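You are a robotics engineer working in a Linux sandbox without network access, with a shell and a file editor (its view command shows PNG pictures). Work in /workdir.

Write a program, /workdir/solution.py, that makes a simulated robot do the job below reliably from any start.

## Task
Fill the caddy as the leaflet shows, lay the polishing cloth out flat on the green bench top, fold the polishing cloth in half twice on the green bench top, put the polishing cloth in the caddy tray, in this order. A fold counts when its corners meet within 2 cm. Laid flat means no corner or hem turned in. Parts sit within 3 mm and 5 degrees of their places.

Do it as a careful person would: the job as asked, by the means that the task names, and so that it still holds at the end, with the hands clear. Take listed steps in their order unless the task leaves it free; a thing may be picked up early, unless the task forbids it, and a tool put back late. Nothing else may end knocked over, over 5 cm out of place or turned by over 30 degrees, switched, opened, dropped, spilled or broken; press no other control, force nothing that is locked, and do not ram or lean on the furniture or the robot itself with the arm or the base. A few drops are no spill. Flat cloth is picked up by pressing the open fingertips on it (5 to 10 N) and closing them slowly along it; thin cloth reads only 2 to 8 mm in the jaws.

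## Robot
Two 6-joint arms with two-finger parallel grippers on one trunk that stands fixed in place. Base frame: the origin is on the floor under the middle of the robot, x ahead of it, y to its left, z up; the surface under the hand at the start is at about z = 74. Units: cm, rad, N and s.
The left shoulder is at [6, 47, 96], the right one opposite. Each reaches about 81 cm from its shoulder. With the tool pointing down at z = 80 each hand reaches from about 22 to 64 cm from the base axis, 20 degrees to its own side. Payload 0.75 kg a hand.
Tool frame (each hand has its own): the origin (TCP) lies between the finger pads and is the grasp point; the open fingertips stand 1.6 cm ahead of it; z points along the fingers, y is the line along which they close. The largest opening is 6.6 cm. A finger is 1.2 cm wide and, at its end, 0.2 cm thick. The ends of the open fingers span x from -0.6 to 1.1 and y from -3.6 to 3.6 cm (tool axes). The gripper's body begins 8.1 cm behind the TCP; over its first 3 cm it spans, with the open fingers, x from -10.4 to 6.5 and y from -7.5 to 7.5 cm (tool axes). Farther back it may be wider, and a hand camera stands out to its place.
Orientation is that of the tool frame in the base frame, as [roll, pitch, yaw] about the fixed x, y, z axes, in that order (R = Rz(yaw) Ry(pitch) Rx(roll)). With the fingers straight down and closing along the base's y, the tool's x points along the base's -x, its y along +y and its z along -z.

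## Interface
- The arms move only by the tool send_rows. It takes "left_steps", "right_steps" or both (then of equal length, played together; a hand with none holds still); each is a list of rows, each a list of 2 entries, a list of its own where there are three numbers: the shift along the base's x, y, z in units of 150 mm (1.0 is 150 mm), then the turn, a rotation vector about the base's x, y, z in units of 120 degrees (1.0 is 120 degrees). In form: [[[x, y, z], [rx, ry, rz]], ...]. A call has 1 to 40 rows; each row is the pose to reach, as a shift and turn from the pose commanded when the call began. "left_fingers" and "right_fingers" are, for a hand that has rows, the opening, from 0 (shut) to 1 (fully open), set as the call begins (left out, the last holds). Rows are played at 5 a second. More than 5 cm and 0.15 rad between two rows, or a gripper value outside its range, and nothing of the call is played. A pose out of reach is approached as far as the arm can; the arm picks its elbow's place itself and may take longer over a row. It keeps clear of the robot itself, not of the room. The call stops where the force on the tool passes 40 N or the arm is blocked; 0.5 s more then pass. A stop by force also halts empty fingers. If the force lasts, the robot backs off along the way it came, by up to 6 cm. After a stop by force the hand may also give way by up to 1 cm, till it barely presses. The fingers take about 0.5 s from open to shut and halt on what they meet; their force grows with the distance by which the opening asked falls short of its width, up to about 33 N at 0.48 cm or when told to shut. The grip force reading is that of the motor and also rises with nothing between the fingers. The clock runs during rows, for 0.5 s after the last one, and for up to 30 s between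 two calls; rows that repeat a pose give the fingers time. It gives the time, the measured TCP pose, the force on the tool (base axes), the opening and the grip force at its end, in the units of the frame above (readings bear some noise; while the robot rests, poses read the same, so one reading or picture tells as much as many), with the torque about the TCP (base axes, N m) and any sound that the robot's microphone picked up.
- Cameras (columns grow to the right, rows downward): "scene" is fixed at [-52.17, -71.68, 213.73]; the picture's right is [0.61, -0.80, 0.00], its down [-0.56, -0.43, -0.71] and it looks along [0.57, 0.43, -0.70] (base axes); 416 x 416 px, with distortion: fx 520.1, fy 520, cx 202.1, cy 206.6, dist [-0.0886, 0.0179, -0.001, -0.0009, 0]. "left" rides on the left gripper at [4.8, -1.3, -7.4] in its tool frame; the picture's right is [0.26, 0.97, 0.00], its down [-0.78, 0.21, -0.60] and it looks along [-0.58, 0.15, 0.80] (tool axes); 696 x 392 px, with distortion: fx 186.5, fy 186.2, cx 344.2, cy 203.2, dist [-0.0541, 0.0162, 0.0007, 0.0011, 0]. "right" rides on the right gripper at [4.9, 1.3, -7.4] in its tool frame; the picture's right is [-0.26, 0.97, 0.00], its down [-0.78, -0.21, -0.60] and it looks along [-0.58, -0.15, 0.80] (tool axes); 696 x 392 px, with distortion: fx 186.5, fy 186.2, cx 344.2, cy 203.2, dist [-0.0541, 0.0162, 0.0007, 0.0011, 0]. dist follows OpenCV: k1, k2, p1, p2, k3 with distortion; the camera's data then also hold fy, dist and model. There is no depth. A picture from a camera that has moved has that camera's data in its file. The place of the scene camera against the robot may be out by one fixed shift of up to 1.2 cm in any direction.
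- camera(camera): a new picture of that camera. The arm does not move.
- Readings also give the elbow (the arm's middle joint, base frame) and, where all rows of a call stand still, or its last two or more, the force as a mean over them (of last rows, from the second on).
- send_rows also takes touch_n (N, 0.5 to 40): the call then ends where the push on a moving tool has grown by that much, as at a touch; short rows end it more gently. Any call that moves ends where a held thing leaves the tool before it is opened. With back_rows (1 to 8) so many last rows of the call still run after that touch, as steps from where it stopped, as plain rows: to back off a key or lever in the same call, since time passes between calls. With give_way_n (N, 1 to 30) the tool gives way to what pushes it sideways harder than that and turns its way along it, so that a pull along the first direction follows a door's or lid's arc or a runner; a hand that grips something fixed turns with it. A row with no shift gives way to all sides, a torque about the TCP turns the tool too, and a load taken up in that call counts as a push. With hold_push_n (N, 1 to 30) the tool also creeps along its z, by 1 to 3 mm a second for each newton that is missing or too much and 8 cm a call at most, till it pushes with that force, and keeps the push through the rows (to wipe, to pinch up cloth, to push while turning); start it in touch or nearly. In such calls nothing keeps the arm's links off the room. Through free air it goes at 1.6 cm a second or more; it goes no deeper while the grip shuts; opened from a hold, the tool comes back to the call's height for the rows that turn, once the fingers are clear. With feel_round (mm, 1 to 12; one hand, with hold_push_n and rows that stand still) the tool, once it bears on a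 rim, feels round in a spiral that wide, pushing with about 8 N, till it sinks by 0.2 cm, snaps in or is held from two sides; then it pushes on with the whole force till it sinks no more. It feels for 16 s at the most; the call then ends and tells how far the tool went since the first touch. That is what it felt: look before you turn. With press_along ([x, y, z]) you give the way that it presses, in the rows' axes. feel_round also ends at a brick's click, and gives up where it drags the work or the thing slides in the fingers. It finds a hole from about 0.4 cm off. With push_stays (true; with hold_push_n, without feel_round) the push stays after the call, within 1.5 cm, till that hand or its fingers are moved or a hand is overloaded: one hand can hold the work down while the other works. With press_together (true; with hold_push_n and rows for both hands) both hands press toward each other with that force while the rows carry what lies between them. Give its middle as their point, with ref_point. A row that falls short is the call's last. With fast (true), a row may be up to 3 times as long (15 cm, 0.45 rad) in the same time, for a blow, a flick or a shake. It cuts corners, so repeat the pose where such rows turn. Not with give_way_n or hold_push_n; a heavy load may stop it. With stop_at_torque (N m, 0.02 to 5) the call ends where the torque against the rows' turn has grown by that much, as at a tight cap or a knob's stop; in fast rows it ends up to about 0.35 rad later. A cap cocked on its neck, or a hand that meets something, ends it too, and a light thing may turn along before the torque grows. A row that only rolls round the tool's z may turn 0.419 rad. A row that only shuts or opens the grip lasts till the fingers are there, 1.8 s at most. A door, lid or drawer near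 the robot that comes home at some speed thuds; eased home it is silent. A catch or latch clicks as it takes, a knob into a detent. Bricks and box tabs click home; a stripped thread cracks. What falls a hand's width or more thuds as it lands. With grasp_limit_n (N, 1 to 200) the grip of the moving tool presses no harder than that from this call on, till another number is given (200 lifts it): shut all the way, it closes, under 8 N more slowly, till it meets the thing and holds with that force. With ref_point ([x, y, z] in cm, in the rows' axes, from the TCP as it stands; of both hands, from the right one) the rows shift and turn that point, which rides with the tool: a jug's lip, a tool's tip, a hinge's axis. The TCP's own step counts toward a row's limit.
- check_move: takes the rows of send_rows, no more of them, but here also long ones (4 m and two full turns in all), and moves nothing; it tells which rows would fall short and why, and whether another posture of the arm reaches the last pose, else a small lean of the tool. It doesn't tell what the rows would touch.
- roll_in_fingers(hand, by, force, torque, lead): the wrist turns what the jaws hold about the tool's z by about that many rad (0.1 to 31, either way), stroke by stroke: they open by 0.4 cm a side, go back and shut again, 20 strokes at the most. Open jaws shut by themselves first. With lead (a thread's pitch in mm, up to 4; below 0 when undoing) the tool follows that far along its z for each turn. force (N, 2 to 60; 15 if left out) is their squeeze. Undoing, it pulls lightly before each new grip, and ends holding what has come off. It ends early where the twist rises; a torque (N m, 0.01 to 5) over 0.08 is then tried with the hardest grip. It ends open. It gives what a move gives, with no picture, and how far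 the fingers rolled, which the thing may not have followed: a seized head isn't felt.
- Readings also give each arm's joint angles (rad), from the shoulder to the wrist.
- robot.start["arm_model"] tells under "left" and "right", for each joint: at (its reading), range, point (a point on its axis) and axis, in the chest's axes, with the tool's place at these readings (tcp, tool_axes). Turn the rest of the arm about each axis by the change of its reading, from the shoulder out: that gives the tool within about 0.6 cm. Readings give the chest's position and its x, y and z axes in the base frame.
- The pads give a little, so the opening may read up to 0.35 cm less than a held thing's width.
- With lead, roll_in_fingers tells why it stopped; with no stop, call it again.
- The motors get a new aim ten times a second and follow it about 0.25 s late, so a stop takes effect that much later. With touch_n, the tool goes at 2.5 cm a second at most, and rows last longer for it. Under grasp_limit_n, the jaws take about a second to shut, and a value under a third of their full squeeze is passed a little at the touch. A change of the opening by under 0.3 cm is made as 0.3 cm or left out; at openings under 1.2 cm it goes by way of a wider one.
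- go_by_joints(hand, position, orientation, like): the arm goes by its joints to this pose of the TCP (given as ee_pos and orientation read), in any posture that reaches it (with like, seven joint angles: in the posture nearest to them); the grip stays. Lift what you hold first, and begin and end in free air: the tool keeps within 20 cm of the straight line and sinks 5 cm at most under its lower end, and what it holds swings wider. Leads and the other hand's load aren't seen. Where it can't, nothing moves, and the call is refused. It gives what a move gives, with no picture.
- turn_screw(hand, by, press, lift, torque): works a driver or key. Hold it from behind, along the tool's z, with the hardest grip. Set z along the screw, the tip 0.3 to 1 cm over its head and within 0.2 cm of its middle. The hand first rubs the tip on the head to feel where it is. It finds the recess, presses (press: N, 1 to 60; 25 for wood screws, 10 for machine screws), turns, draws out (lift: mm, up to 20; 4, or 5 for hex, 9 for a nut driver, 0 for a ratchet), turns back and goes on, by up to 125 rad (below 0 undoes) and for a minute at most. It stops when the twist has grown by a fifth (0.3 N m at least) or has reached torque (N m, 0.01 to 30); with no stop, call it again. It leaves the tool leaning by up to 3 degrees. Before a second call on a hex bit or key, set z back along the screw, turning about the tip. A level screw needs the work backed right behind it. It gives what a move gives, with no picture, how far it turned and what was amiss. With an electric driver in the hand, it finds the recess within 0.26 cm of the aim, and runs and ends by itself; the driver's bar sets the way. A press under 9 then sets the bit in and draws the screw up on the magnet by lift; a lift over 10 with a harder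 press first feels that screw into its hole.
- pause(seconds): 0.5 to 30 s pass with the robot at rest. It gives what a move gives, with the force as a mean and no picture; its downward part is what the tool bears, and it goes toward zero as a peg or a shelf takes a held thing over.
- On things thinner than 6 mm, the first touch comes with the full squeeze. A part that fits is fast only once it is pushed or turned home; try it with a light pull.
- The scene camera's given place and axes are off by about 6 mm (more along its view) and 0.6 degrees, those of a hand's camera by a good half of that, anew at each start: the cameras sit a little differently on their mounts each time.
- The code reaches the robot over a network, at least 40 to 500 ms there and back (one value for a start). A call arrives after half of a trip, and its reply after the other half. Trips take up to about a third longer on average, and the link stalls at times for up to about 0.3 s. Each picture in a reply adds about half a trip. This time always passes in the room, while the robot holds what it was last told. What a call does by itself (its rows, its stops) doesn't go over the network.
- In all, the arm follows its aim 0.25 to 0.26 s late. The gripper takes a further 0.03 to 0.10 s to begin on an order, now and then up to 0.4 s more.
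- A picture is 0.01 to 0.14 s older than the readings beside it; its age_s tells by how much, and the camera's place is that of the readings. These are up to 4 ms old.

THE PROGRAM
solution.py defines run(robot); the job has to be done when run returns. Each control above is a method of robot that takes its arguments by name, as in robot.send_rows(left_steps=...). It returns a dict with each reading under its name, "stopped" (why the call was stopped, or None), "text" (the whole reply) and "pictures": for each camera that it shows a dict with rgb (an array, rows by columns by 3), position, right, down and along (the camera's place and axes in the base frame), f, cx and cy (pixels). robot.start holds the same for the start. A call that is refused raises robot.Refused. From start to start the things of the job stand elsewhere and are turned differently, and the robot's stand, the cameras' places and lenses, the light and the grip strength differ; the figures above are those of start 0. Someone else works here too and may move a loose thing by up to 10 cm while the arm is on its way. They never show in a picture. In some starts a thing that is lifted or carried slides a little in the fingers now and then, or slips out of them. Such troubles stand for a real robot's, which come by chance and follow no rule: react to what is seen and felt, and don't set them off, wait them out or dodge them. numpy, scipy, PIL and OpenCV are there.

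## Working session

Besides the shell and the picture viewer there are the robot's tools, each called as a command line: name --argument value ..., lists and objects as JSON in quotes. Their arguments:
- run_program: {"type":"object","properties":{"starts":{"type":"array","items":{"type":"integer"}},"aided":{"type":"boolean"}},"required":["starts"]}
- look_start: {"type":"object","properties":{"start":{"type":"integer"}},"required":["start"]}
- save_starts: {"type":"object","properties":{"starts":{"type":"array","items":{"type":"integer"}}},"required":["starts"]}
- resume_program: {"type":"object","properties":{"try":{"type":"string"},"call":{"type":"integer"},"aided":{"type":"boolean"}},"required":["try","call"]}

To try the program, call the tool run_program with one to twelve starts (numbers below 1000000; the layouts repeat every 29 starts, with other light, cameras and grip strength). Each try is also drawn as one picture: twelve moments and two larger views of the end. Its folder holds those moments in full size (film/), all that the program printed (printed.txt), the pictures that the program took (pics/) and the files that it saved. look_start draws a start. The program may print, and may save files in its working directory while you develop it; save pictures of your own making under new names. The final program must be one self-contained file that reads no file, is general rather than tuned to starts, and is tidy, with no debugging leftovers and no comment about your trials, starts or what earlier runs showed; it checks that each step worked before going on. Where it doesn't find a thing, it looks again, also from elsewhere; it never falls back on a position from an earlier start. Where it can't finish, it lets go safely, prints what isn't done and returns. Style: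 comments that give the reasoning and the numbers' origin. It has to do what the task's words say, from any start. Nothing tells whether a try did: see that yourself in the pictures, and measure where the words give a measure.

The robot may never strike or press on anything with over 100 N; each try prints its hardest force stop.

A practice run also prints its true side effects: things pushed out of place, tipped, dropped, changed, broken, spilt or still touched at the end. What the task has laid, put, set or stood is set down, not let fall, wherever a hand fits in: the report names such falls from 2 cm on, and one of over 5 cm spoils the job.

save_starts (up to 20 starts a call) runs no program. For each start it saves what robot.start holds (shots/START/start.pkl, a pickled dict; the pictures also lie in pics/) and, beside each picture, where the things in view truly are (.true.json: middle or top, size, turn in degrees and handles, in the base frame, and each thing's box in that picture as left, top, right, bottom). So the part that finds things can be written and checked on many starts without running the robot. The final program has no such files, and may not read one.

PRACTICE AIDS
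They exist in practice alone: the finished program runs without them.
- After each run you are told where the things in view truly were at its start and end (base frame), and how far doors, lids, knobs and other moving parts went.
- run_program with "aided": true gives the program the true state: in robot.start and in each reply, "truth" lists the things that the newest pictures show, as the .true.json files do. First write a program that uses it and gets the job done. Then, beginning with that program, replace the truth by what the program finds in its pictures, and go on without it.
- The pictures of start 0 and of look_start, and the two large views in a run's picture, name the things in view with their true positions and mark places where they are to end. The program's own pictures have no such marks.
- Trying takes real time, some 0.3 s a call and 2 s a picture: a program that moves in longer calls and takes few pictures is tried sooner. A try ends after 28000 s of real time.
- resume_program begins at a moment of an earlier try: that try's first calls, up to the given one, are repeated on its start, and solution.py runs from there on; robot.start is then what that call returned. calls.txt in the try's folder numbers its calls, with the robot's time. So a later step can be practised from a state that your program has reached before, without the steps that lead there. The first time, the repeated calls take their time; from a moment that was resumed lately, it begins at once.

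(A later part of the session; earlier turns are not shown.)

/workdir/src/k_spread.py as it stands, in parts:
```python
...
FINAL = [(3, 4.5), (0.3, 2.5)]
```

```bash
cd /workdir; for s in 420 421 422 423 424 425; do echo "== $s"; grep -E "LOOK|options|TROUBLE|APEX" runs/016_start$s/log.txt | cut -c1-230; done; cat tmp/tops.py; ls runs/016_start420
```

```text
== 420
LOOK spread 21 57.4 1 0.21 [13.91, 11.42, 14.67, 23.58] 3.869999885559082 T[[36.3,-30.2,0.1],[36.5,-40.3,1.0],[49.2,-31.7,0.1],[47.2,-21.4,0.1]] open 0.22 top 81.1
 options []
LOOK spread 37 105.4 1 0.42 [39.97, 13.33, 30.1, 20.0] 6.349999904632568 T[[43.1,-11.3,0.2],[32.3,-1.0,0.1],[50.5,-1.7,1.1],[64.9,-23.7,0.7]] open 0.41 top 77.6
 options [[5.5, False], [5.8, False], [6.3, False], [6.9, False], [11.5, False]]
APEX 66 T[[35.9,-5.7,0.1],[44.8,0.8,0.1],[34.2,-25.2,0.1],[56.0,-29.0,0.2]] open 0.47 top 85.9
LOOK spread 84 220.1 2 0.39 [1.28, 29.73, 23.96, 30.38] 3.0399999618530273 T[[35.7,-11.2,0.1],[38.1,1.2,0.1],[27.4,-26.8,0.1],[51.2,-20.5,0.8]] open 0.41 top 77.3
 options [[4.3, True], [4.9, False], [5.1, False], [6.4, False], [6.4, False], [6.7, False], [6.7, False]]
LOOK spread 112 293.1 2 0.43 [3.84, 30.77, 25.83, 29.16] 2.75 T[[34.8,-11.7,0.1],[40.9,-0.6,0.4],[26.8,-27.5,0.1],[52.4,-19.6,1.4]] open 0.45 top 76.9
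== 421
LOOK spread 21 57.5 1 0.25 [11.14, 18.61, 22.77, 13.09] 3.7300000190734863 T[[45.3,-26.0,0.1],[39.1,-32.0,0.9],[57.8,-36.4,0.1],[55.1,-22.1,0.1]] open 0.26 top 80.6
 options []
LOOK spread 37 102.2 1 0.33 [32.97, 10.52, 33.98, 11.25] 2.0399999618530273 T[[67.4,-18.6,0.1],[51.4,-2.9,1.6],[34.7,-2.9,0.1],[50.6,-17.6,0.1]] open 0.34 top 78.3
 options [[4.0, True]]
LOOK spread 62 168.2 1 0.39 [22.1, 18.25, 27.55, 29.24] 10.100000381469727 T[[34.2,-28.9,0.6],[52.8,-14.0,0.4],[29.9,2.6,1.8],[45.5,-18.2,0.1]] open 0.42 top 78.5
 options [[8.1, False], [8.2, False], [8.4, False]]
LOOK spread 87 222.5 5 0.62 [16.95, 26.9, 30.97, 36.12] 6.550000190734863 T[[43.4,-17.9,0.1],[65.2,-21.6,0.1],[50.8,-12.3,0.1],[37.4,5.6,0.1]] open 0.62 top 78.2
== 422
LOOK spread 21 54.2 1 0.24 [18.66, 18.86, 11.92, 13.74] 4.460000038146973 T[[43.6,-15.2,0.1],[40.1,-23.8,0.4],[56.4,-24.7,0.1],[50.9,-8.6,0.1]] open 0.22 top 80.7
 options []
LOOK spread 37 96.7 1 0.33 [32.5, 17.63, 22.77, 9.81] 3.5299999713897705 T[[44.4,1.7,0.1],[55.5,-13.3,0.1],[68.3,-16.8,0.1],[43.9,-10.7,0.3]] open 0.34 top 77.5
 options []
LOOK spread 63 161.4 1 0.3 [32.41, 10.88, 39.4, 8.41] 2.5999999046325684 T[[65.5,-18.0,0.1],[46.7,-8.2,0.1],[32.6,0.4,0.4],[45.7,-5.3,2.7]] open 0.32 top 77.4
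 options []
LOOK spread 86 214.7 1 0.34 [30.74, 12.09, 38.61, 12.35] 3.0299999713897705 T[[32.7,-5.4,0.6],[54.8,-12.4,0.8],[68.7,-17.1,0.1],[51.3,-11.0,0.1]] open 0.35 top 78.0
== 423
LOOK spread 21 55.2 1 0.26 [17.75, 20.34, 18.45, 12.65] 4.050000190734863 T[[38.0,-28.4,0.1],[38.0,-37.7,0.3],[56.3,-30.3,0.1],[44.5,-19.8,0.1]] open 0.27 top 80.3
 options []
LOOK spread 37 98.0 1 0.37 [20.47, 19.13, 39.99, 12.09] 2.6700000762939453 T[[50.2,-14.6,0.1],[64.6,-22.6,0.1],[49.5,-9.2,0.1],[31.9,-2.4,0.9]] open 0.36 top 78.4
 options []
LOOK spread 55 143.3 1 0.43 [25.67, 9.65, 46.27, 23.59] 8.239999771118164 T[[65.4,-23.8,0.9],[54.6,-12.9,1.1],[30.6,-2.2,0.1],[49.2,-17.2,0.5]] open 0.44 top 77.1
 options []
LOOK spread 75 190.1 2 0.42 [17.84, 19.82, 43.36, 17.47] 2.190000057220459 T[[63.0,-24.3,2.0],[51.0,-10.7,0.1],[25.0,-7.7,0.8],[51.5,-11.6,0.1]] open 0.44 top 76.8
== 424
LOOK spread 21 54.4 1 0.21 [16.06, 3.21, 19.68, 23.3] 3.8299999237060547 T[[38.5,-28.9,0.1],[34.6,-36.9,0.4],[49.8,-33.9,0.1],[48.6,-23.0,0.1]] open 0.21 top 82.5
 options []
LOOK spread 38 93.4 1 0.36 [22.1, 19.5, 32.73, 8.41] 1.590000033378601 T[[35.7,-9.1,0.1],[50.6,-14.5,0.1],[65.3,-17.6,0.2],[47.5,-5.8,0.1]] open 0.36 top 77.7
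 options [[5.3, True], [7.2, False]]
LOOK spread 62 148.6 1 0.45 [29.19, 28.37, 5.88, 27.76] 2.009999990463257 T[[30.2,5.8,0.2],[38.0,-8.4,0.1],[35.8,-29.2,0.1],[51.9,-13.5,0.3]] open 0.46 top 78.0
 options [[7.8, False], [7.9, False], [8.2, False], [8.3, False]]
LOOK spread 83 194.7 1 0.4 [40.02, 16.9, 35.29, 8.68] 5.360000133514404 T[[56.9,-9.7,0.1],[36.0,4.8,0.1],[46.6,-16.1,0.5],[64.7,-22.4,0.1]] open 0.39 top 78.1
== 425
LOOK spread 23 57.0 1 0.24 [8.68, 19.45, 20.01, 16.12] 4.0 T[[43.0,-24.5,1.8],[39.4,-34.5,0.1],[57.1,-32.2,0.1],[54.9,-21.8,0.1]] open 0.23 top 80.4
 options []
LOOK spread 45 122.8 1 0.26 [24.11, 17.09, 20.86, 6.72] 2.2100000381469727 T[[49.2,-9.7,0.1],[53.2,-8.2,0.1],[58.7,-19.6,0.1],[59.6,-20.2,2.8]] open 0.26 top 78.7
 options []
LOOK spread 67 174.5 1 0.36 [26.71, 21.49, 30.98, 9.0] 8.420000076293945 T[[52.4,-20.7,0.3],[53.2,-9.1,1.3],[43.0,-8.8,0.4],[44.9,-1.0,0.8]] open 0.36 top 78.4
 options []
LOOK spread 101 250.6 1 0.45 [33.43, 19.14, 43.77, 7.65] 5.53000020980835 T[[31.0,-0.1,0.1],[54.2,-2.4,0.1],[64.9,-23.3,0.5],[37.7,-9.4,0.6]] open 0.45 top 76.5
import sys,glob,cv2,numpy as np
from PIL import Image
sc=float(sys.argv[1]); rows=[]
for d in sys.argv[2:]:
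    a=None
    if ':' in d: d,a=d.split(':')
    F=sorted(glob.glob(f'/workdir/runs/{d}/top_*.png')); F=eval(f'F[{a.replace("_",":")}]') if a else F
    rows.append([cv2.resize(cv2.imread(f),None,fx=sc,fy=sc,interpolation=cv2.INTER_AREA) for f in F])
n=rows[0][0].shape[0]; W=min(max(map(len,rows)),1900//n); rows=[r[i:i+W] for r in rows for i in range(0,len(r),W)]
G=np.zeros((len(rows)*n,W*n,3),np.uint8)
for i,r in enumerate(rows):
    for j,im in enumerate(r): G[i*n:i*n+n,j*n:j*n+n]=im
cv2.imwrite('/workdir/tmp/v.png',G)
cal.pkl
calls.txt
film
film.png
log.pkl
log.txt
pics
printed.txt
solution.py
top_0021.png
top_0037.png
top_0066.png
top_0084.png
top_0112.png
```

```bash
cd /workdir; python3 tmp/tops.py 0.6 016_start420 016_start421 016_start422 016_start423 016_start424 016_start425; cat src/i_cloth.py
```

```text
# ---------------------------------------------------------------- seeing the cloth

SIDE = 31.5                           # of the square cloth, as measured in the pictures
CELL = 0.2                            # of the maps of the bench


def yellow(view):
    """How much each pixel looks like the cloth; overexposed, it is paler and greener."""
    bright = ramp(view.val, 220, 250)
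    return view.hue_near(45 + 4 * bright, 11 + 4 * bright) * ramp(view.sat + 0.15 * bright, 0.4, 0.6)


def crossing(a, u, b, v):
    """Where two level lines meet, each given as a point and a direction."""
    return a + u * np.cross(b - a, v)[2] / (np.cross(u, v)[2] + 1e-9)


class Outline:
    """The cloth's outline on the bench, from one or more views."""

    def __init__(self, views, scene, z=BENCH_Z + 0.1):
        xs, ys = np.arange(12, 90, CELL), scene.caddy[1] + np.arange(-90, 15, CELL)
        cells = grid(xs, ys, z)
        cloth, seen = np.ones(cells.shape[:2], np.float32), np.zeros(cells.shape[:2], bool)
        for view in views:
            colour, free = cv2.split(sample(np.dstack([yellow(view), view.free]).astype(np.float32),
                                            view.project(cells, spread=3.0)))
            # What stands up from the bench hides some of it, but never the same part in all views.
            cloth = np.where(free > 0.99, np.minimum(cloth, colour), cloth)
            seen |= free > 0.99
        seen &= scene.caddy_distance(cells) > 0.3
        mask = cv2.morphologyEx(((cloth > 0.5) & seen).astype(np.uint8), cv2.MORPH_CLOSE, np.ones((3, 3)))
        contours = cv2.findContours(mask, cv2.RETR_EXTERNAL, cv2.CHAIN_APPROX_NONE)[0]
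        contour = max(contours, key=cv2.contourArea, default=np.zeros((1, 1, 2), np.int32))
        mask = cv2.drawContours(0 * mask, [contour], 0, 1, -1)
        self.area, self.middle, self.origin = mask.sum() * CELL ** 2, cells[mask > 0].mean(0), cells[0, 0]
        inside, outside = (cv2.distanceTransform(m, cv2.DIST_L2, cv2.DIST_MASK_PRECISE) for m in (mask, 1 - mask))
        self.depths = (inside - outside + 0.5 - mask) * CELL
        rows, columns = contour[:, 0, 1], contour[:, 0, 0]
        hidden = cv2.dilate((~seen).astype(np.uint8), np.ones((5, 5)))[rows, columns]
        # Points 0.25 cm apart, counterclockwise as seen from above.
        points = gaussian_filter1d(cells[rows, columns], 1.0, axis=0, mode="wrap")
        way = np.r_[0, np.cumsum(norm(np.diff(points, axis=0)))]
        steps = np.arange(0, way[-1] + 0.01, 0.25)
        self.points = np.array([np.interp(steps, way, column) for column in points.T]).T
        self.hidden = np.interp(steps, way, hidden) > 0

    def depth(self, points):
        """How far the points lie inside the outline; negative outside."""
        return sample(self.depths + 50, (points - self.origin)[..., 1::-1] / CELL) - 50

    def inward(self, i):
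        return np.cross(UP, self.line(i - 8, i + 9)[1])

    def line(self, first, last):
        """A point and the direction of the line through a run of the outline, and its crookedness."""
        run = np.take(self.points, np.arange(first, last), axis=0, mode="wrap")
        _, spread, axes = np.linalg.svd(run - run.mean(0), full_matrices=False)
        return run.mean(0), axes[0] * np.sign(axes[0] @ (run[-1] - run[0])), spread[1] / np.sqrt(len(run))

    def corners(self):
        """The outline's tips as (doubt, tip, inward direction, index), the likest to a corner first."""
        before, after = (unit(np.roll(self.points, k, 0) - self.points) for k in (10, -10))
        sharp = (before * after).sum(1) - 2 * (np.cross(after, before)[:, 2] < 0)
        found = []
        while sharp.max() > -0.7:
            i = sharp.argmax()
            sharp[np.arange(i - 10, i + 11) % len(sharp)] = -2
            if np.take(self.hidden, np.arange(i - 6, i + 7), mode="wrap").any():
                continue
            doubt = 0
            for length in (24, 12):   # a true corner has straight edges at a right angle
                (a, u, bend_a), (b, v, bend_b) = self.line(i - length, i - 1), self.line(i + 2, i + length + 1)
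                doubt += abs(np.arcsin(np.clip(u @ v, -1, 1))) + 3 * (bend_a + bend_b)
            tip = crossing(a, u, b, v)
            found.append((doubt, tip if norm(tip - self.points[i]) < 1 else self.points[i], unit(v - u), i))
        return sorted(found, key=lambda corner: corner[0])

    def quadrangle(self):
        """Near left, near right, far right and far left corner, and the outline's worst gap to them."""
        box = cv2.boxPoints(cv2.minAreaRect(self.points[:, :2].astype(np.float32)))
        box = np.c_[box, self.points[:4, 2]]
        box = box[np.argsort([wrap(heading(p - box.mean(0)) - np.radians(270)) for p in box])]
        lines = []
        for a, b in zip(box, np.roll(box, -1, 0)):
            first, last = (norm(self.points - (a + (b - a) * share)).argmin() for share in (0.12, 0.88))
            lines.append(self.line(first, first + max((last - first) % len(self.points), 3))[:2])
        corners = np.array([crossing(*lines[i - 1], *lines[i]) for i in range(4)])
        return corners, np.abs(self.depth(np.linspace(corners, np.roll(corners, -1, 0), 40))).max()

    def shift_in(self, view, near, radius, guess=np.zeros(3)):
        """How far a new view shows the outline round a point to have shifted, and how well it fits.

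        Shifts within 4 cm of the guess are tried. The fit is 1 if all that is seen agrees.
        """
        steps = CELL * np.arange(-20 - int(radius / CELL), 21 + int(radius / CELL))
        cells = grid(near[0] + steps, near[1] + steps, self.origin[2])
        colour, free = cv2.split(sample(np.dstack([yellow(view), view.free]).astype(np.float32),
                                        view.project(cells + guess, spread=3.0)))
        depth, seen = self.depth(cells[20:-20, 20:-20]), np.float32(free > 0.99)
        pattern = np.float32(np.sign(depth) * (np.abs(depth) < 1.5) * (norm(cells[20:-20, 20:-20] - near) < radius))
        agree = cv2.matchTemplate((2 * colour - 1) * seen, pattern, cv2.TM_CCORR)
        fit = agree / np.maximum(cv2.matchTemplate(seen, np.abs(pattern), cv2.TM_CCORR), 0.4 * np.abs(pattern).sum() + 1)
        shifts = grid(CELL * np.arange(-20, 21), CELL * np.arange(-20, 21), 0.0)
        best = np.unravel_index((fit - 0.01 * norm(shifts)).argmax(), fit.shape)
        return guess + shifts[best], fit[best]
```

View /workdir/tmp/v.png

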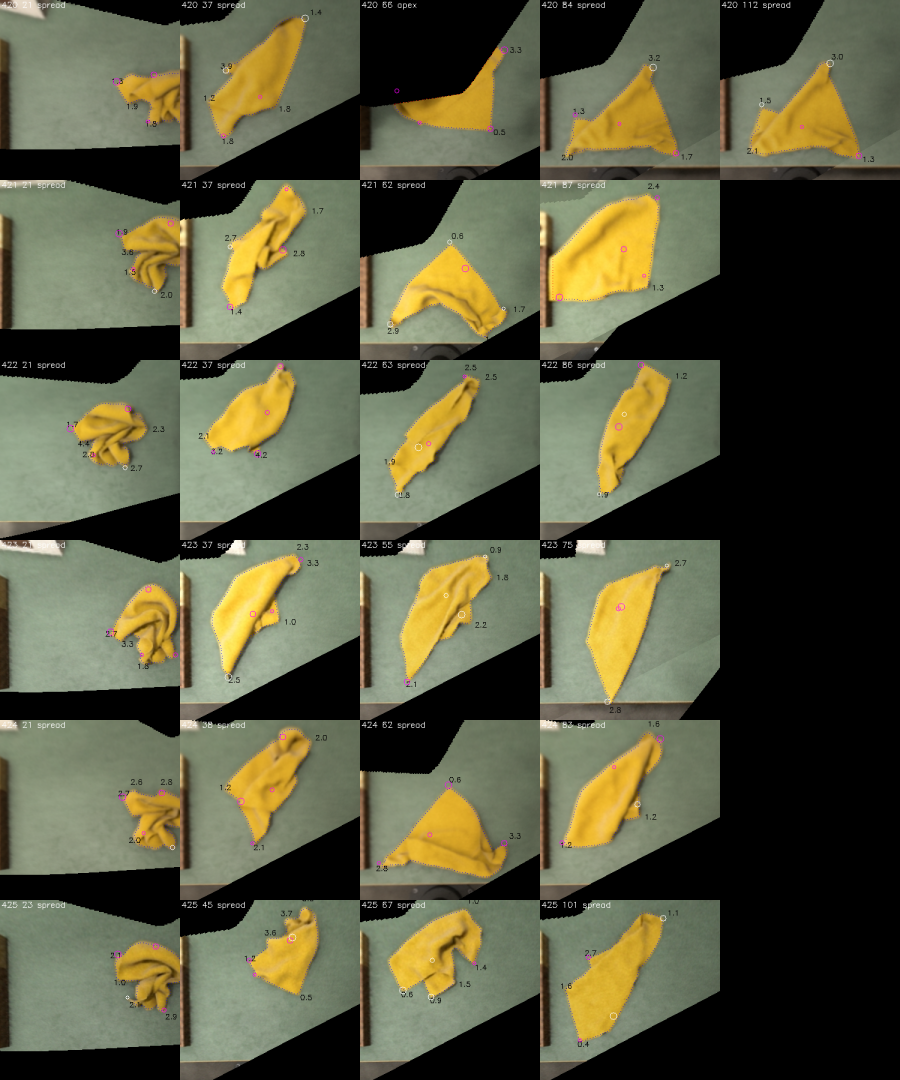

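```bash
cd /workdir; for s in 426 427 428 429 430 431; do echo "== $s"; grep -E "LOOK|options|TROUBLE|APEX" runs/016_start$s/log.txt | sed -E 's/\[[0-9., ]+\] [0-9.]+ T/ T/' | cut -c1-200; done; python3 tmp/tops.py 0.6 016_start426 016_start427 016_start428 016_start429 016_start430 016_start431
```

```text
== 426
LOOK spread 21 56.8 1 0.23  T[[44.8,-33.2,0.1],[43.7,-42.6,0.7],[56.9,-34.8,2.9],[52.3,-24.8,0.1]] open 0.24 top 79.7
 options []
LOOK spread 39 96.1 1 0.28  T[[42.3,-10.3,0.3],[54.9,-23.1,0.1],[65.1,-19.5,1.2],[49.8,-8.0,0.1]] open 0.27 top 78.6
 options []
LOOK spread 57 136.0 1 0.3  T[[39.6,-13.3,0.2],[52.3,-24.0,0.1],[65.4,-22.3,0.8],[51.7,-9.4,0.1]] open 0.29 top 79.4
 options []
LOOK spread 74 180.5 1 0.41  T[[61.6,-28.9,0.1],[50.5,-14.8,0.1],[28.4,-8.0,0.1],[46.1,-16.9,0.1]] open 0.42 top 77.3
== 427
LOOK spread 21 54.3 1 0.24  T[[42.0,-26.0,0.1],[35.7,-33.5,1.1],[54.8,-38.9,0.1],[54.2,-26.5,0.1]] open 0.25 top 80.4
 options []
LOOK spread 37 98.5 1 0.5  T[[37.6,-13.2,0.4],[33.5,3.6,0.1],[41.4,-8.2,1.8],[65.0,-22.7,0.1]] open 0.49 top 77.4
 options [[5.6, True]]
LOOK spread 64 167.0 2 0.73  T[[33.4,3.3,0.1],[58.3,0.4,0.1],[52.8,-14.8,0.3],[29.8,-25.0,0.1]] open 0.73 top 76.3
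 options [[2.4, True], [3.8, False], [3.9, False], [4.1, False]]
LOOK spread 107 258.4 3 0.78  T[[30.9,3.3,0.1],[53.6,1.6,0.1],[55.3,-28.5,0.1],[26.1,-25.4,0.1]] open 0.79 top 76.2
== 428
LOOK spread 23 55.2 2 0.24  T[[43.6,-32.2,0.2],[44.2,-41.7,0.3],[62.1,-39.3,0.3],[58.6,-27.7,0.1]] open 0.25 top 79.2
 options []
LOOK spread 42 96.0 1 0.29  T[[40.6,-7.1,0.1],[58.7,-21.1,0.2],[64.2,-19.2,0.1],[48.5,-7.7,0.3]] open 0.29 top 78.3
 options []
LOOK spread 66 160.4 3 0.32  T[[65.5,-24.8,0.3],[51.2,-1.5,0.3],[40.4,7.6,1.3],[45.0,-12.7,0.1]] open 0.36 top 77.8
 options []
LOOK spread 87 202.1 3 0.21  T[[63.0,-21.8,0.1],[49.2,0.9,0.6],[37.0,7.6,0.1],[48.8,-9.9,0.1]] open 0.27 top 78.1
== 429
LOOK spread 21 53.8 1 0.21  T[[44.6,-29.7,0.1],[39.9,-37.8,0.9],[56.4,-38.6,0.1],[54.2,-25.4,0.1]] open 0.22 top 80.7
 options []
LOOK spread 38 96.5 1 0.36  T[[52.1,-13.0,0.3],[37.3,-8.3,0.1],[44.5,-2.6,0.2],[68.9,-20.0,0.1]] open 0.37 top 77.7
 options [[7.0, False]]
LOOK spread 58 162.0 1 0.44  T[[39.3,-9.4,1.8],[65.7,-24.5,0.1],[48.3,-13.8,0.1],[38.2,7.2,0.3]] open 0.44 top 77.4
 options []
LOOK spread 74 203.6 1 0.35  T[[48.9,-12.0,0.1],[63.8,-20.7,0.1],[47.8,-4.5,0.1],[32.0,0.7,0.1]] open 0.36 top 78.2
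== 430
LOOK spread 21 57.6 1 0.24  T[[48.3,-24.8,0.1],[41.6,-31.6,1.6],[59.7,-37.3,0.1],[60.6,-25.2,0.1]] open 0.25 top 80.0
 options []
LOOK spread 53 128.4 1 0.51  T[[36.7,-13.2,0.5],[32.1,2.3,0.2],[43.8,-3.6,0.4],[64.1,-22.9,0.1]] open 0.51 top 77.8
 options [[5.0, False], [6.5, True]]
APEX 76 T[[25.5,-22.6,0.1],[33.2,7.9,0.2],[40.5,-3.2,4.0],[56.6,-23.2,0.4]] open 0.7 top 85.1
LOOK spread 108 254.6 2 0.5  T[[27.5,-29.6,0.8],[31.2,-7.4,0.1],[29.2,-7.3,0.9],[51.7,-13.7,0.1]] open 0.51 top 77.1
 options [[3.5, True], [5.4, False], [5.9, False]]
LOOK spread 134 322.1 2 0.46  T[[27.3,-28.3,0.1],[40.8,-5.6,0.1],[29.7,-5.6,1.1],[51.4,-11.5,0.1]] open 0.47 top 76.8
== 431
LOOK spread 21 53.7 1 0.22  T[[41.3,-24.7,0.1],[38.3,-34.2,1.1],[54.8,-31.2,0.1],[51.5,-19.1,0.1]] open 0.23 top 83.1
 options []
TROUBLE the cloth can't be set down there
LOOK spread 55 122.8 1 0.48  T[[48.4,-11.2,0.1],[28.4,0.1,0.3],[57.3,-0.9,0.1],[46.9,-20.2,1.2]] open 0.51 top 78.5
 options [[3.6, False], [11.0, False]]
APEX 83 T[[34.4,-21.2,0.4],[44.5,0.2,8.8],[32.3,-11.6,0.1],[55.4,-25.8,1.1]] open 0.34 top 85.2
LOOK spread 109 240.8 3 0.94  T[[26.2,-27.8,0.1],[27.1,3.3,0.1],[55.8,4.4,0.7],[57.0,-26.7,0.2]] open 0.95 top 75.7
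LOOK fold1 129 286.3 2 0.51  T[[44.7,-29.0,0.1],[46.4,2.4,0.1],[43.2,3.9,0.8],[44.8,-27.0,0.4]] open 0.53 top 75.5
LOOK fold2 146 317.4 1 0.3  T[[47.5,-16.7,0.1],[46.5,0.7,0.1],[44.7,1.2,0.7],[45.5,-2.2,2.6]] open 0.31 top 77.0
```

View /workdir/tmp/v.png

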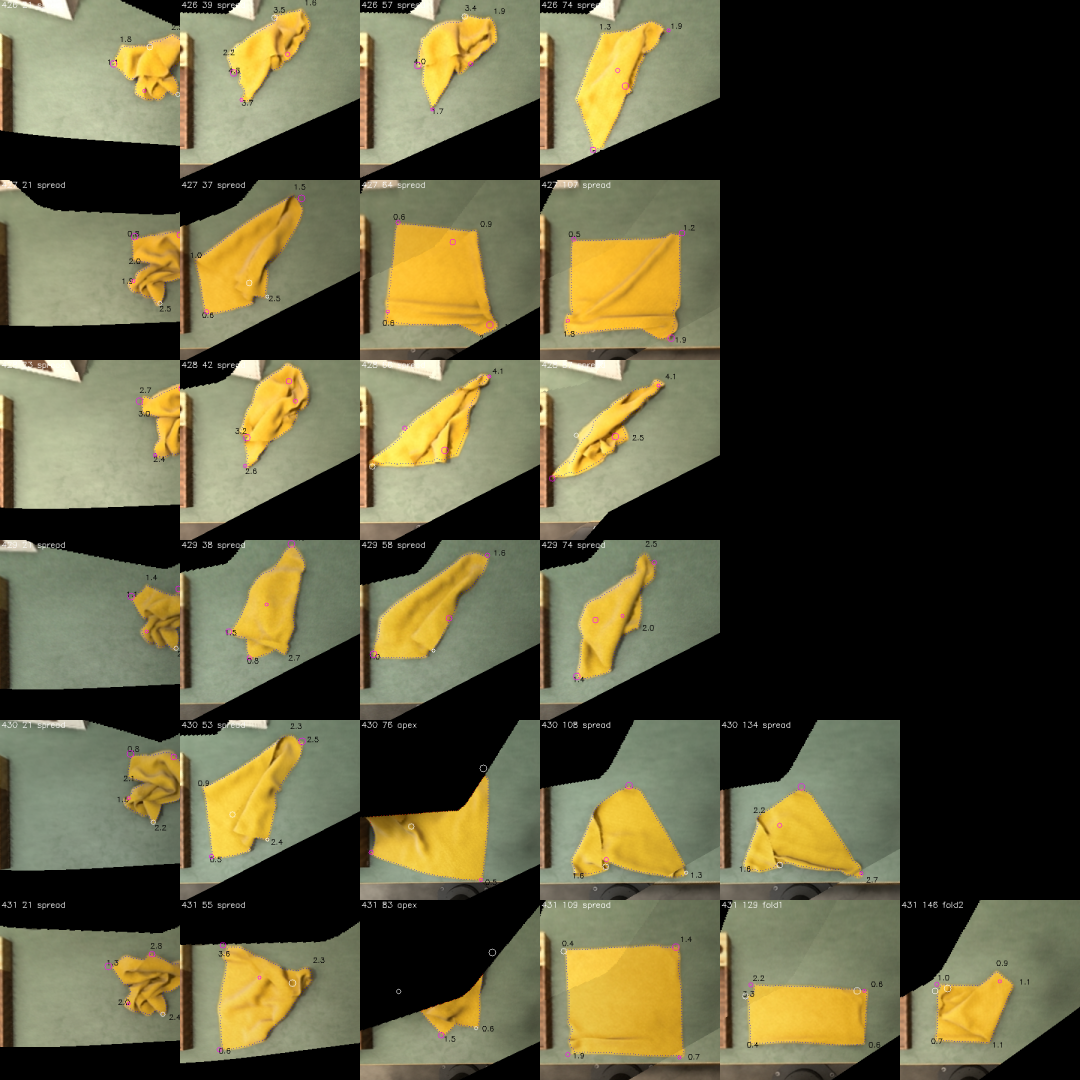

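```bash
cd /workdir
cat src/a_geom.py; ls runs/006_start4/pics runs/007_start4/pics | head -60
```

```text
import cv2
import numpy as np
from scipy.ndimage import gaussian_filter, gaussian_filter1d
from scipy.optimize import least_squares
from scipy.spatial.transform import Rotation

# Lengths are in cm and angles in rad unless a name or a comment says degrees.

BENCH_Z = 74.0                        # the bench top, from the robot's description
UP = np.array([0.0, 0.0, 1.0])


class Trouble(Exception):
    """A step that could not be done, with the reason."""


# ---------------------------------------------------------------- geometry

def rot_x(a):
    c, s = np.cos(a), np.sin(a)
    return np.array([[1, 0, 0], [0, c, -s], [0, s, c]])


def rot_y(a):
    c, s = np.cos(a), np.sin(a)
    return np.array([[c, 0, s], [0, 1, 0], [-s, 0, c]])


def rot_z(a):
    c, s = np.cos(a), np.sin(a)
    return np.array([[c, -s, 0], [s, c, 0], [0, 0, 1]])


def rot_of(vector):
    return cv2.Rodrigues(np.asarray(vector, float))[0]


def vector_of(rot):
    return Rotation.from_matrix(rot).as_rotvec()


def wrap(a, period=2 * np.pi):
    return (a + period / 2) % period - period / 2


def norm(v):
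    return np.linalg.norm(v, axis=-1)


def unit(v):
    v = np.asarray(v, float)
    return v / (norm(v)[..., None] + 1e-12)


def heading(v):
    return np.arctan2(v[1], v[0])


def flat(angle):
    """The level unit vector with this heading."""
    return np.array([np.cos(angle), np.sin(angle), 0.0])


def at_height(p, z):
    return np.array([p[0], p[1], z], float)


def turn_onto(a, b):
    """The least rotation that takes the unit vector a to b."""
    return rot_of(unit(np.cross(a, b)) * np.arctan2(norm(np.cross(a, b)), a @ b))


def frame_of(axis):
    """A rotation that takes the upward direction to the axis and keeps y level."""
    return rot_z(heading(axis)) @ rot_y(np.arccos(np.clip(axis[2], -1, 1)))


def tool(yaw, tilt=0.0, roll=0.0):
    """Fingers down, raised by tilt toward the heading yaw, then rolled about themselves.

    Without roll the jaws close level and across that heading, and the camera is behind them.
    """
    return rot_z(yaw) @ rot_y(-tilt) @ np.diag([-1.0, 1.0, -1.0]) @ rot_z(roll)


def aimed(target, distance, yaw, tilt, roll=0.0):
    """The tool pose that points at the target, which the camera then sees clear of the fingers."""
    rot = tool(yaw, np.radians(tilt), np.radians(roll))
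    return np.asarray(target, float) - rot[:, 2] * distance, rot


def lifted(pose, height):
    return pose[0] + UP * height, pose[1]


def blend(a, b, t):
    """The pose (position, rotation) a share t of the way from a to b."""
    return a[0] + (b[0] - a[0]) * t, rot_of(vector_of(b[1] @ a[1].T) * t) @ a[1]


def given_pose(picture):
    """A camera's position and axes (right, down, along) as its picture gives them."""
    axes = np.array([picture["right"], picture["down"], picture["along"]], float).T
    return np.array(picture["position"], float), Rotation.from_matrix(axes).as_matrix()


def eased(count):
    """Shares of a way for count rows: slow at both ends, so the soft joints don't overshoot."""
    speed = np.minimum(1.0, np.minimum(np.arange(1, count + 1) / 2, np.arange(count, 0, -1) / 3))
    return np.cumsum(speed) / speed.sum()


# ---------------------------------------------------------------- arms

# Link lengths as robot.start["arm_model"] gives them.
UPPER_ARM = np.array([5.955, 0.0, 30.0])
FOREARM, WRIST_TO_TCP = 30.0, 20.0
LINK_TO_TOOL = np.array([[0.0, 0.0, 1.0], [0.0, 1.0, 0.0], [-1.0, 0.0, 0.0]])
TIP = 1.6                             # the fingertips stand this far ahead of the TCP
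MAX_OPENING = 6.6
# Half the width of each joint's friction band: how far the command must lead before it moves.
FRICTION = np.radians([0.11, 0.9, 0.43, 0.15, 0.15, 0.12])


class Arm:
    """One arm: its kinematics, its state and the corrections found for its readings."""

    def __init__(self, name, start):
        self.name = name
        self.side = 1.0 if name == "left" else -1.0
        model = start["arm_model"][name]
        self.shoulder = np.array(start["chest position"]) + model["point"][1]
        self.limits = np.delete(np.array(model["range"]), 2, axis=0)    # the third is a dummy
        self.offsets = np.zeros(6)    # true joint angles less the read ones
        self.mount = np.zeros(6)      # shift and turn of the camera on its mount (tool axes)
        self.friction = FRICTION.copy()
        self.lead = np.zeros(6)       # the side of its friction band on which each joint rests
        self.read(start)
        self.command = self.forward(self.q)
        self.goal = self.pose
        (p, rot), (eye, axes) = self.pose, given_pose(start["pictures"][name])
        self.eye = (rot.T @ (eye - p), rot.T @ axes)      # the camera's given place on the tool

    def links(self, q):
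        """Elbow, wrist, TCP and the tool's rotation at the joint angles q."""
        turn = -self.side
        rot = rot_z(turn * q[0]) @ rot_y(q[1])
        elbow = self.shoulder + rot @ UPPER_ARM
        rot = rot @ rot_y(q[2] - np.pi / 2)
        wrist = elbow + rot[:, 0] * FOREARM
        rot = rot @ rot_x(turn * q[3]) @ rot_y(q[4]) @ rot_x(turn * q[5])
        return elbow, wrist, wrist + rot[:, 0] * WRIST_TO_TCP, rot @ LINK_TO_TOOL

    def forward(self, q):
        return self.links(q)[2:]

    def camera(self, q):
        """The true pose of the hand's camera at the joint readings q."""
        p, rot = self.forward(q + self.offsets)
        return p + rot @ (self.eye[0] + self.mount[:3]), rot @ rot_of(self.mount[3:]) @ self.eye[1]

    def inverse(self, pose, like=None):
        """Joint angles for a pose, elbow up and the wrist nearest to like; None out of reach."""
        turn = -self.side
        w = pose[0] - pose[1][:, 2] * WRIST_TO_TCP - self.shoulder
        out, upper = np.hypot(w[0], w[1]), norm(UPPER_ARM)
        cosine = (upper ** 2 + w @ w - FOREARM ** 2) / (2 * upper * norm(w))
        if abs(cosine) > 1:
            return None
        rise = np.arctan2(w[2], out) + np.arccos(cosine)
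        fore = np.arctan2(w[2] - upper * np.sin(rise), out - upper * np.cos(rise))
        q1 = np.pi / 2 - np.arctan2(UPPER_ARM[0], UPPER_ARM[2]) - rise
        m = (rot_z(heading(w)) @ rot_y(-fore)).T @ pose[1] @ LINK_TO_TOOL.T
        q = np.array([turn * heading(w), q1, np.pi / 2 - fore - q1,
                      turn * np.arctan2(m[1, 0], -m[2, 0]), np.arccos(np.clip(m[0, 0], -1, 1)),
                      turn * np.arctan2(m[0, 1], m[0, 2])])
        flipped = np.r_[q[:3], wrap(q[3] + np.pi), -q[4], wrap(q[5] + np.pi)]
        if like is None:              # the forearm rolled as little as possible
            return q if abs(q[3]) <= np.pi / 2 else flipped
        return min((q, flipped), key=lambda c: np.abs(c - like).sum())

    def within_limits(self, q):
        """Whether joint angles keep 1 cm from the stretched arm, and a margin to the limits."""
        return q[2] > 0.55 and np.all(q > self.limits[:, 0] + 0.1) and np.all(q < self.limits[:, 1] - 0.1)

    def reaches(self, pose, like=None):
        q = self.inverse(pose, like)
        return q is not None and self.within_limits(q)

    def read(self, reply):
        value = lambda key: reply[self.name + "_" + key]
        self.q = np.delete(np.array(value("joint angles")), 2)
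        # The pose is read more finely than the angles are, so the angles are refined from it.
        fine = self.inverse((np.array(value("ee_pos")),
                             Rotation.from_euler("xyz", value("orientation")).as_matrix()), self.q)
        if fine is not None and np.abs(fine - self.q).max() < 0.006:
            self.q = fine
        self.width = value("gripper_width")
        self.grip = value("grip_force")
        self.force = np.array(value("force"))

    @property
    def angles(self):
        return self.q + self.offsets

    @property
    def pose(self):
        """Where the tool truly is, as far as the calibration knows."""
        return self.forward(self.angles)

    def bearing(self, point):
        return heading(point - self.shoulder)

    def line(self, *poses, speed=15.0):
        """Joint angles, one set a row, for straight moves through the poses at speed cm/s."""
        poses = [self.goal, *poses]
        spans = [max(norm(b[0] - a[0]) / (speed / 5), norm(vector_of(b[1] @ a[1].T)) / 0.11, 1e-6)
                 for a, b in zip(poses, poses[1:])]
        ends = np.r_[0, np.cumsum(spans)]
        path = []
        for t in eased(int(np.ceil(ends[-1] + 1.5)) if ends[-1] > 0.3 else 1) * ends[-1]:
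            i = min(np.searchsorted(ends, t, "right"), len(spans)) - 1
            path.append(blend(poses[i], poses[i + 1], (t - ends[i]) / spans[i]))
        return self.follow(path)

    def follow(self, poses):
        path, q = [], self.angles
        for pose in poses:
            q = self.inverse(pose, q)
            if q is None:
                raise Trouble(f"the {self.name} hand can't reach {np.round(pose[0])}")
            path.append(q)
        return path

    def swing(self, *poses, speed=18.0):
        """Like line, but straight in the joints: safe through the wrist's singular posture."""
        qs = [self.angles] + [self.inverse(pose) for pose in poses]
        if any(q is None for q in qs):
            raise Trouble(f"the {self.name} hand can't reach {np.round(poses[-1][0])}")
        dense = np.vstack([np.linspace(a, b, 20)[:-1] for a, b in zip(qs, qs[1:])] + [qs[-1]])
        way = [self.forward(q) for q in dense]
        ends = np.r_[0, np.cumsum([max(norm(b[0] - a[0]) / (speed / 5), np.abs(dq).max() / 0.2,
                                       norm(vector_of(b[1] @ a[1].T)) / 0.11, 1e-6)
                                   for a, b, dq in zip(way, way[1:], np.diff(dense, axis=0))])]
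        shares = eased(int(np.ceil(ends[-1] + 1.5))) * ends[-1]
        return list(np.array([np.interp(shares, ends, column) for column in dense.T]).T)

    def commands(self, path):
        """The poses to command for a path: each joint is led by its friction band."""
        out, before = [], self.angles
        for q in path:
            moving = np.abs(q - before) > 4e-4
            self.lead = np.where(moving, np.sign(q - before), self.lead)
            before = np.where(moving, q, before)
            out.append(self.forward(q - self.offsets + self.friction * self.lead))
        return out

    def resync(self):
        """Take the command to be what it must be if the arm rests freely where it is read."""
        self.command = self.forward(self.q + self.friction * self.lead)


class Rig:
    """The robot's calls, in true poses."""

    def __init__(self, robot):
        self.robot = robot
        self.left, self.right = Arm("left", robot.start), Arm("right", robot.start)
        self.arms = (self.left, self.right)

    def update(self, reply):
        for arm in self.arms:
            arm.read(reply)

    def play(self, paths, opening=None, hold=0, free=True, **options):
        """Play {arm: path} together and return why the robot stopped, or None.

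        opening is {arm: cm}; hold repeats the last row; free=False says that the hand may
        lean on something, so that where it rests tells nothing about its command.
        """
        count = max(len(path) for path in paths.values())
        plans = {}
        for arm, path in paths.items():
            path = np.array([arm.angles, *path])
            shares = np.linspace(0, len(path) - 1, count + 1)[1:]
            rows = np.array([np.interp(shares, np.arange(len(path)), c) for c in path.T]).T
            plans[arm] = [arm.command] + arm.commands(rows)
            arm.goal = arm.forward(rows[-1])
        # A row may be 5 cm and 0.15 rad long at most; longer ones are cut for both hands alike.
        cuts = [max(int(max(norm(p[i + 1][0] - p[i][0]) / 4.9,
                            norm(vector_of(p[i + 1][1] @ p[i][1].T)) / 0.147)) + 1
                    for p in plans.values()) for i in range(count)]
        for arm, p in plans.items():
            plans[arm] = [blend(p[i], p[i + 1], (k + 1) / n)
                          for i, n in enumerate(cuts) for k in range(n)] + p[-1:] * hold
        for arm, cm in (opening or {}).items():
            options[arm.name + "_fingers"] = float(np.clip(cm / MAX_OPENING, 0, 1))
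        stopped = None
        for first in range(0, sum(cuts) + hold, 40):
            for arm, plan in plans.items():
                chunk, (p0, rot0) = plan[first:first + 40], arm.command
                options[arm.name + "_steps"] = [
                    [((p - p0) / 15).tolist(), (vector_of(rot @ rot0.T) / np.radians(120)).tolist()]
                    for p, rot in chunk]
                arm.command = chunk[-1]
            reply = self.robot.send_rows(**options)
            self.update(reply)
            stopped = reply["stopped"] or ("out of reach" if "out of reach" in reply["text"] else None)
            if stopped:
                break
        for arm in plans:
            if free or stopped:
                arm.resync()
            if stopped:
                arm.goal = arm.pose
        return stopped

    def look(self, arm=None):
        """A new picture from an arm's camera, or from the scene camera."""
        name = arm.name if arm else "scene"
        return View(self.robot.camera(camera=name)["pictures"][name], arm)

    def move(self, arm, *poses, speed=15.0, opening=None, **options):
        return self.play({arm: arm.line(*poses, speed=speed)},
                         None if opening is None else {arm: opening}, **options)

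    def swing(self, arm, *poses, speed=18.0, opening=None, **options):
        return self.play({arm: arm.swing(*poses, speed=speed)},
                         None if opening is None else {arm: opening}, **options)

    def jaws(self, arm, opening, rows=3, **options):
        """Open or shut the jaws with the command left as it is."""
        reply = self.robot.send_rows(**{
            arm.name + "_steps": [[[0, 0, 0], [0, 0, 0]]] * rows,
            arm.name + "_fingers": float(np.clip(opening / MAX_OPENING, 0, 1))}, **options)
        self.update(reply)

    def settle(self, arm, pose, tolerance=0.1, tries=4):
        """Correct the last millimetres, in free air, till the tool is at the pose."""
        for _ in range(tries):
            now = arm.pose
            if norm(now[0] - pose[0]) + 8 * norm(vector_of(now[1] @ pose[1].T)) < tolerance:
                break
            before, aim, lead = arm.angles, arm.follow([pose])[0], arm.lead
            aim = np.where(np.abs(aim - before) > 0.001, aim, before)
            if self.play({arm: [aim]}, hold=1):
                break
            # A joint that turned round and went too far has less friction than was thought.
            over = (arm.angles - aim) * arm.lead * (arm.lead == -lead)
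            arm.friction = np.clip(arm.friction - 0.3 * over, 0.2 * FRICTION, 1.4 * FRICTION)
            arm.resync()
        arm.goal = pose

    def shut(self, arm):
        """Shut the jaws and wait till they have come to rest."""
        self.jaws(arm, 0)
        for _ in range(8):
            before = arm.width
            self.jaws(arm, 0, rows=2)
            if before - arm.width < 0.03 and arm.grip > 6:
                break
runs/006_start4/pics:
000_left.json
000_left.png
000_right.json
000_right.png
000_scene.json
000_scene.png
001_scene.json
001_scene.png
013_scene.json
013_scene.png
015_scene.json
015_scene.png
017_left.json
017_left.png
018_scene.json
018_scene.png
020_left.json
020_left.png
026_left.json
026_left.png
028_left.json
028_left.png
035_scene.json
035_scene.png
036_right.json
036_right.png
037_scene.json
037_scene.png
039_right.json
039_right.png
040_scene.json
040_scene.png
042_right.json
042_right.png
048_right.json
048_right.png
050_right.json
050_right.png
053_scene.json
053_scene.png
054_right.json
054_right.png
056_scene.json
056_scene.png
060_scene.json
060_scene.png

runs/007_start4/pics:
056_right.json
056_right.png
068_left.json
068_left.png
069_right.json
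069_right.png
075_right.json
075_right.png
083_right.json
083_right.png
085_right.json
```

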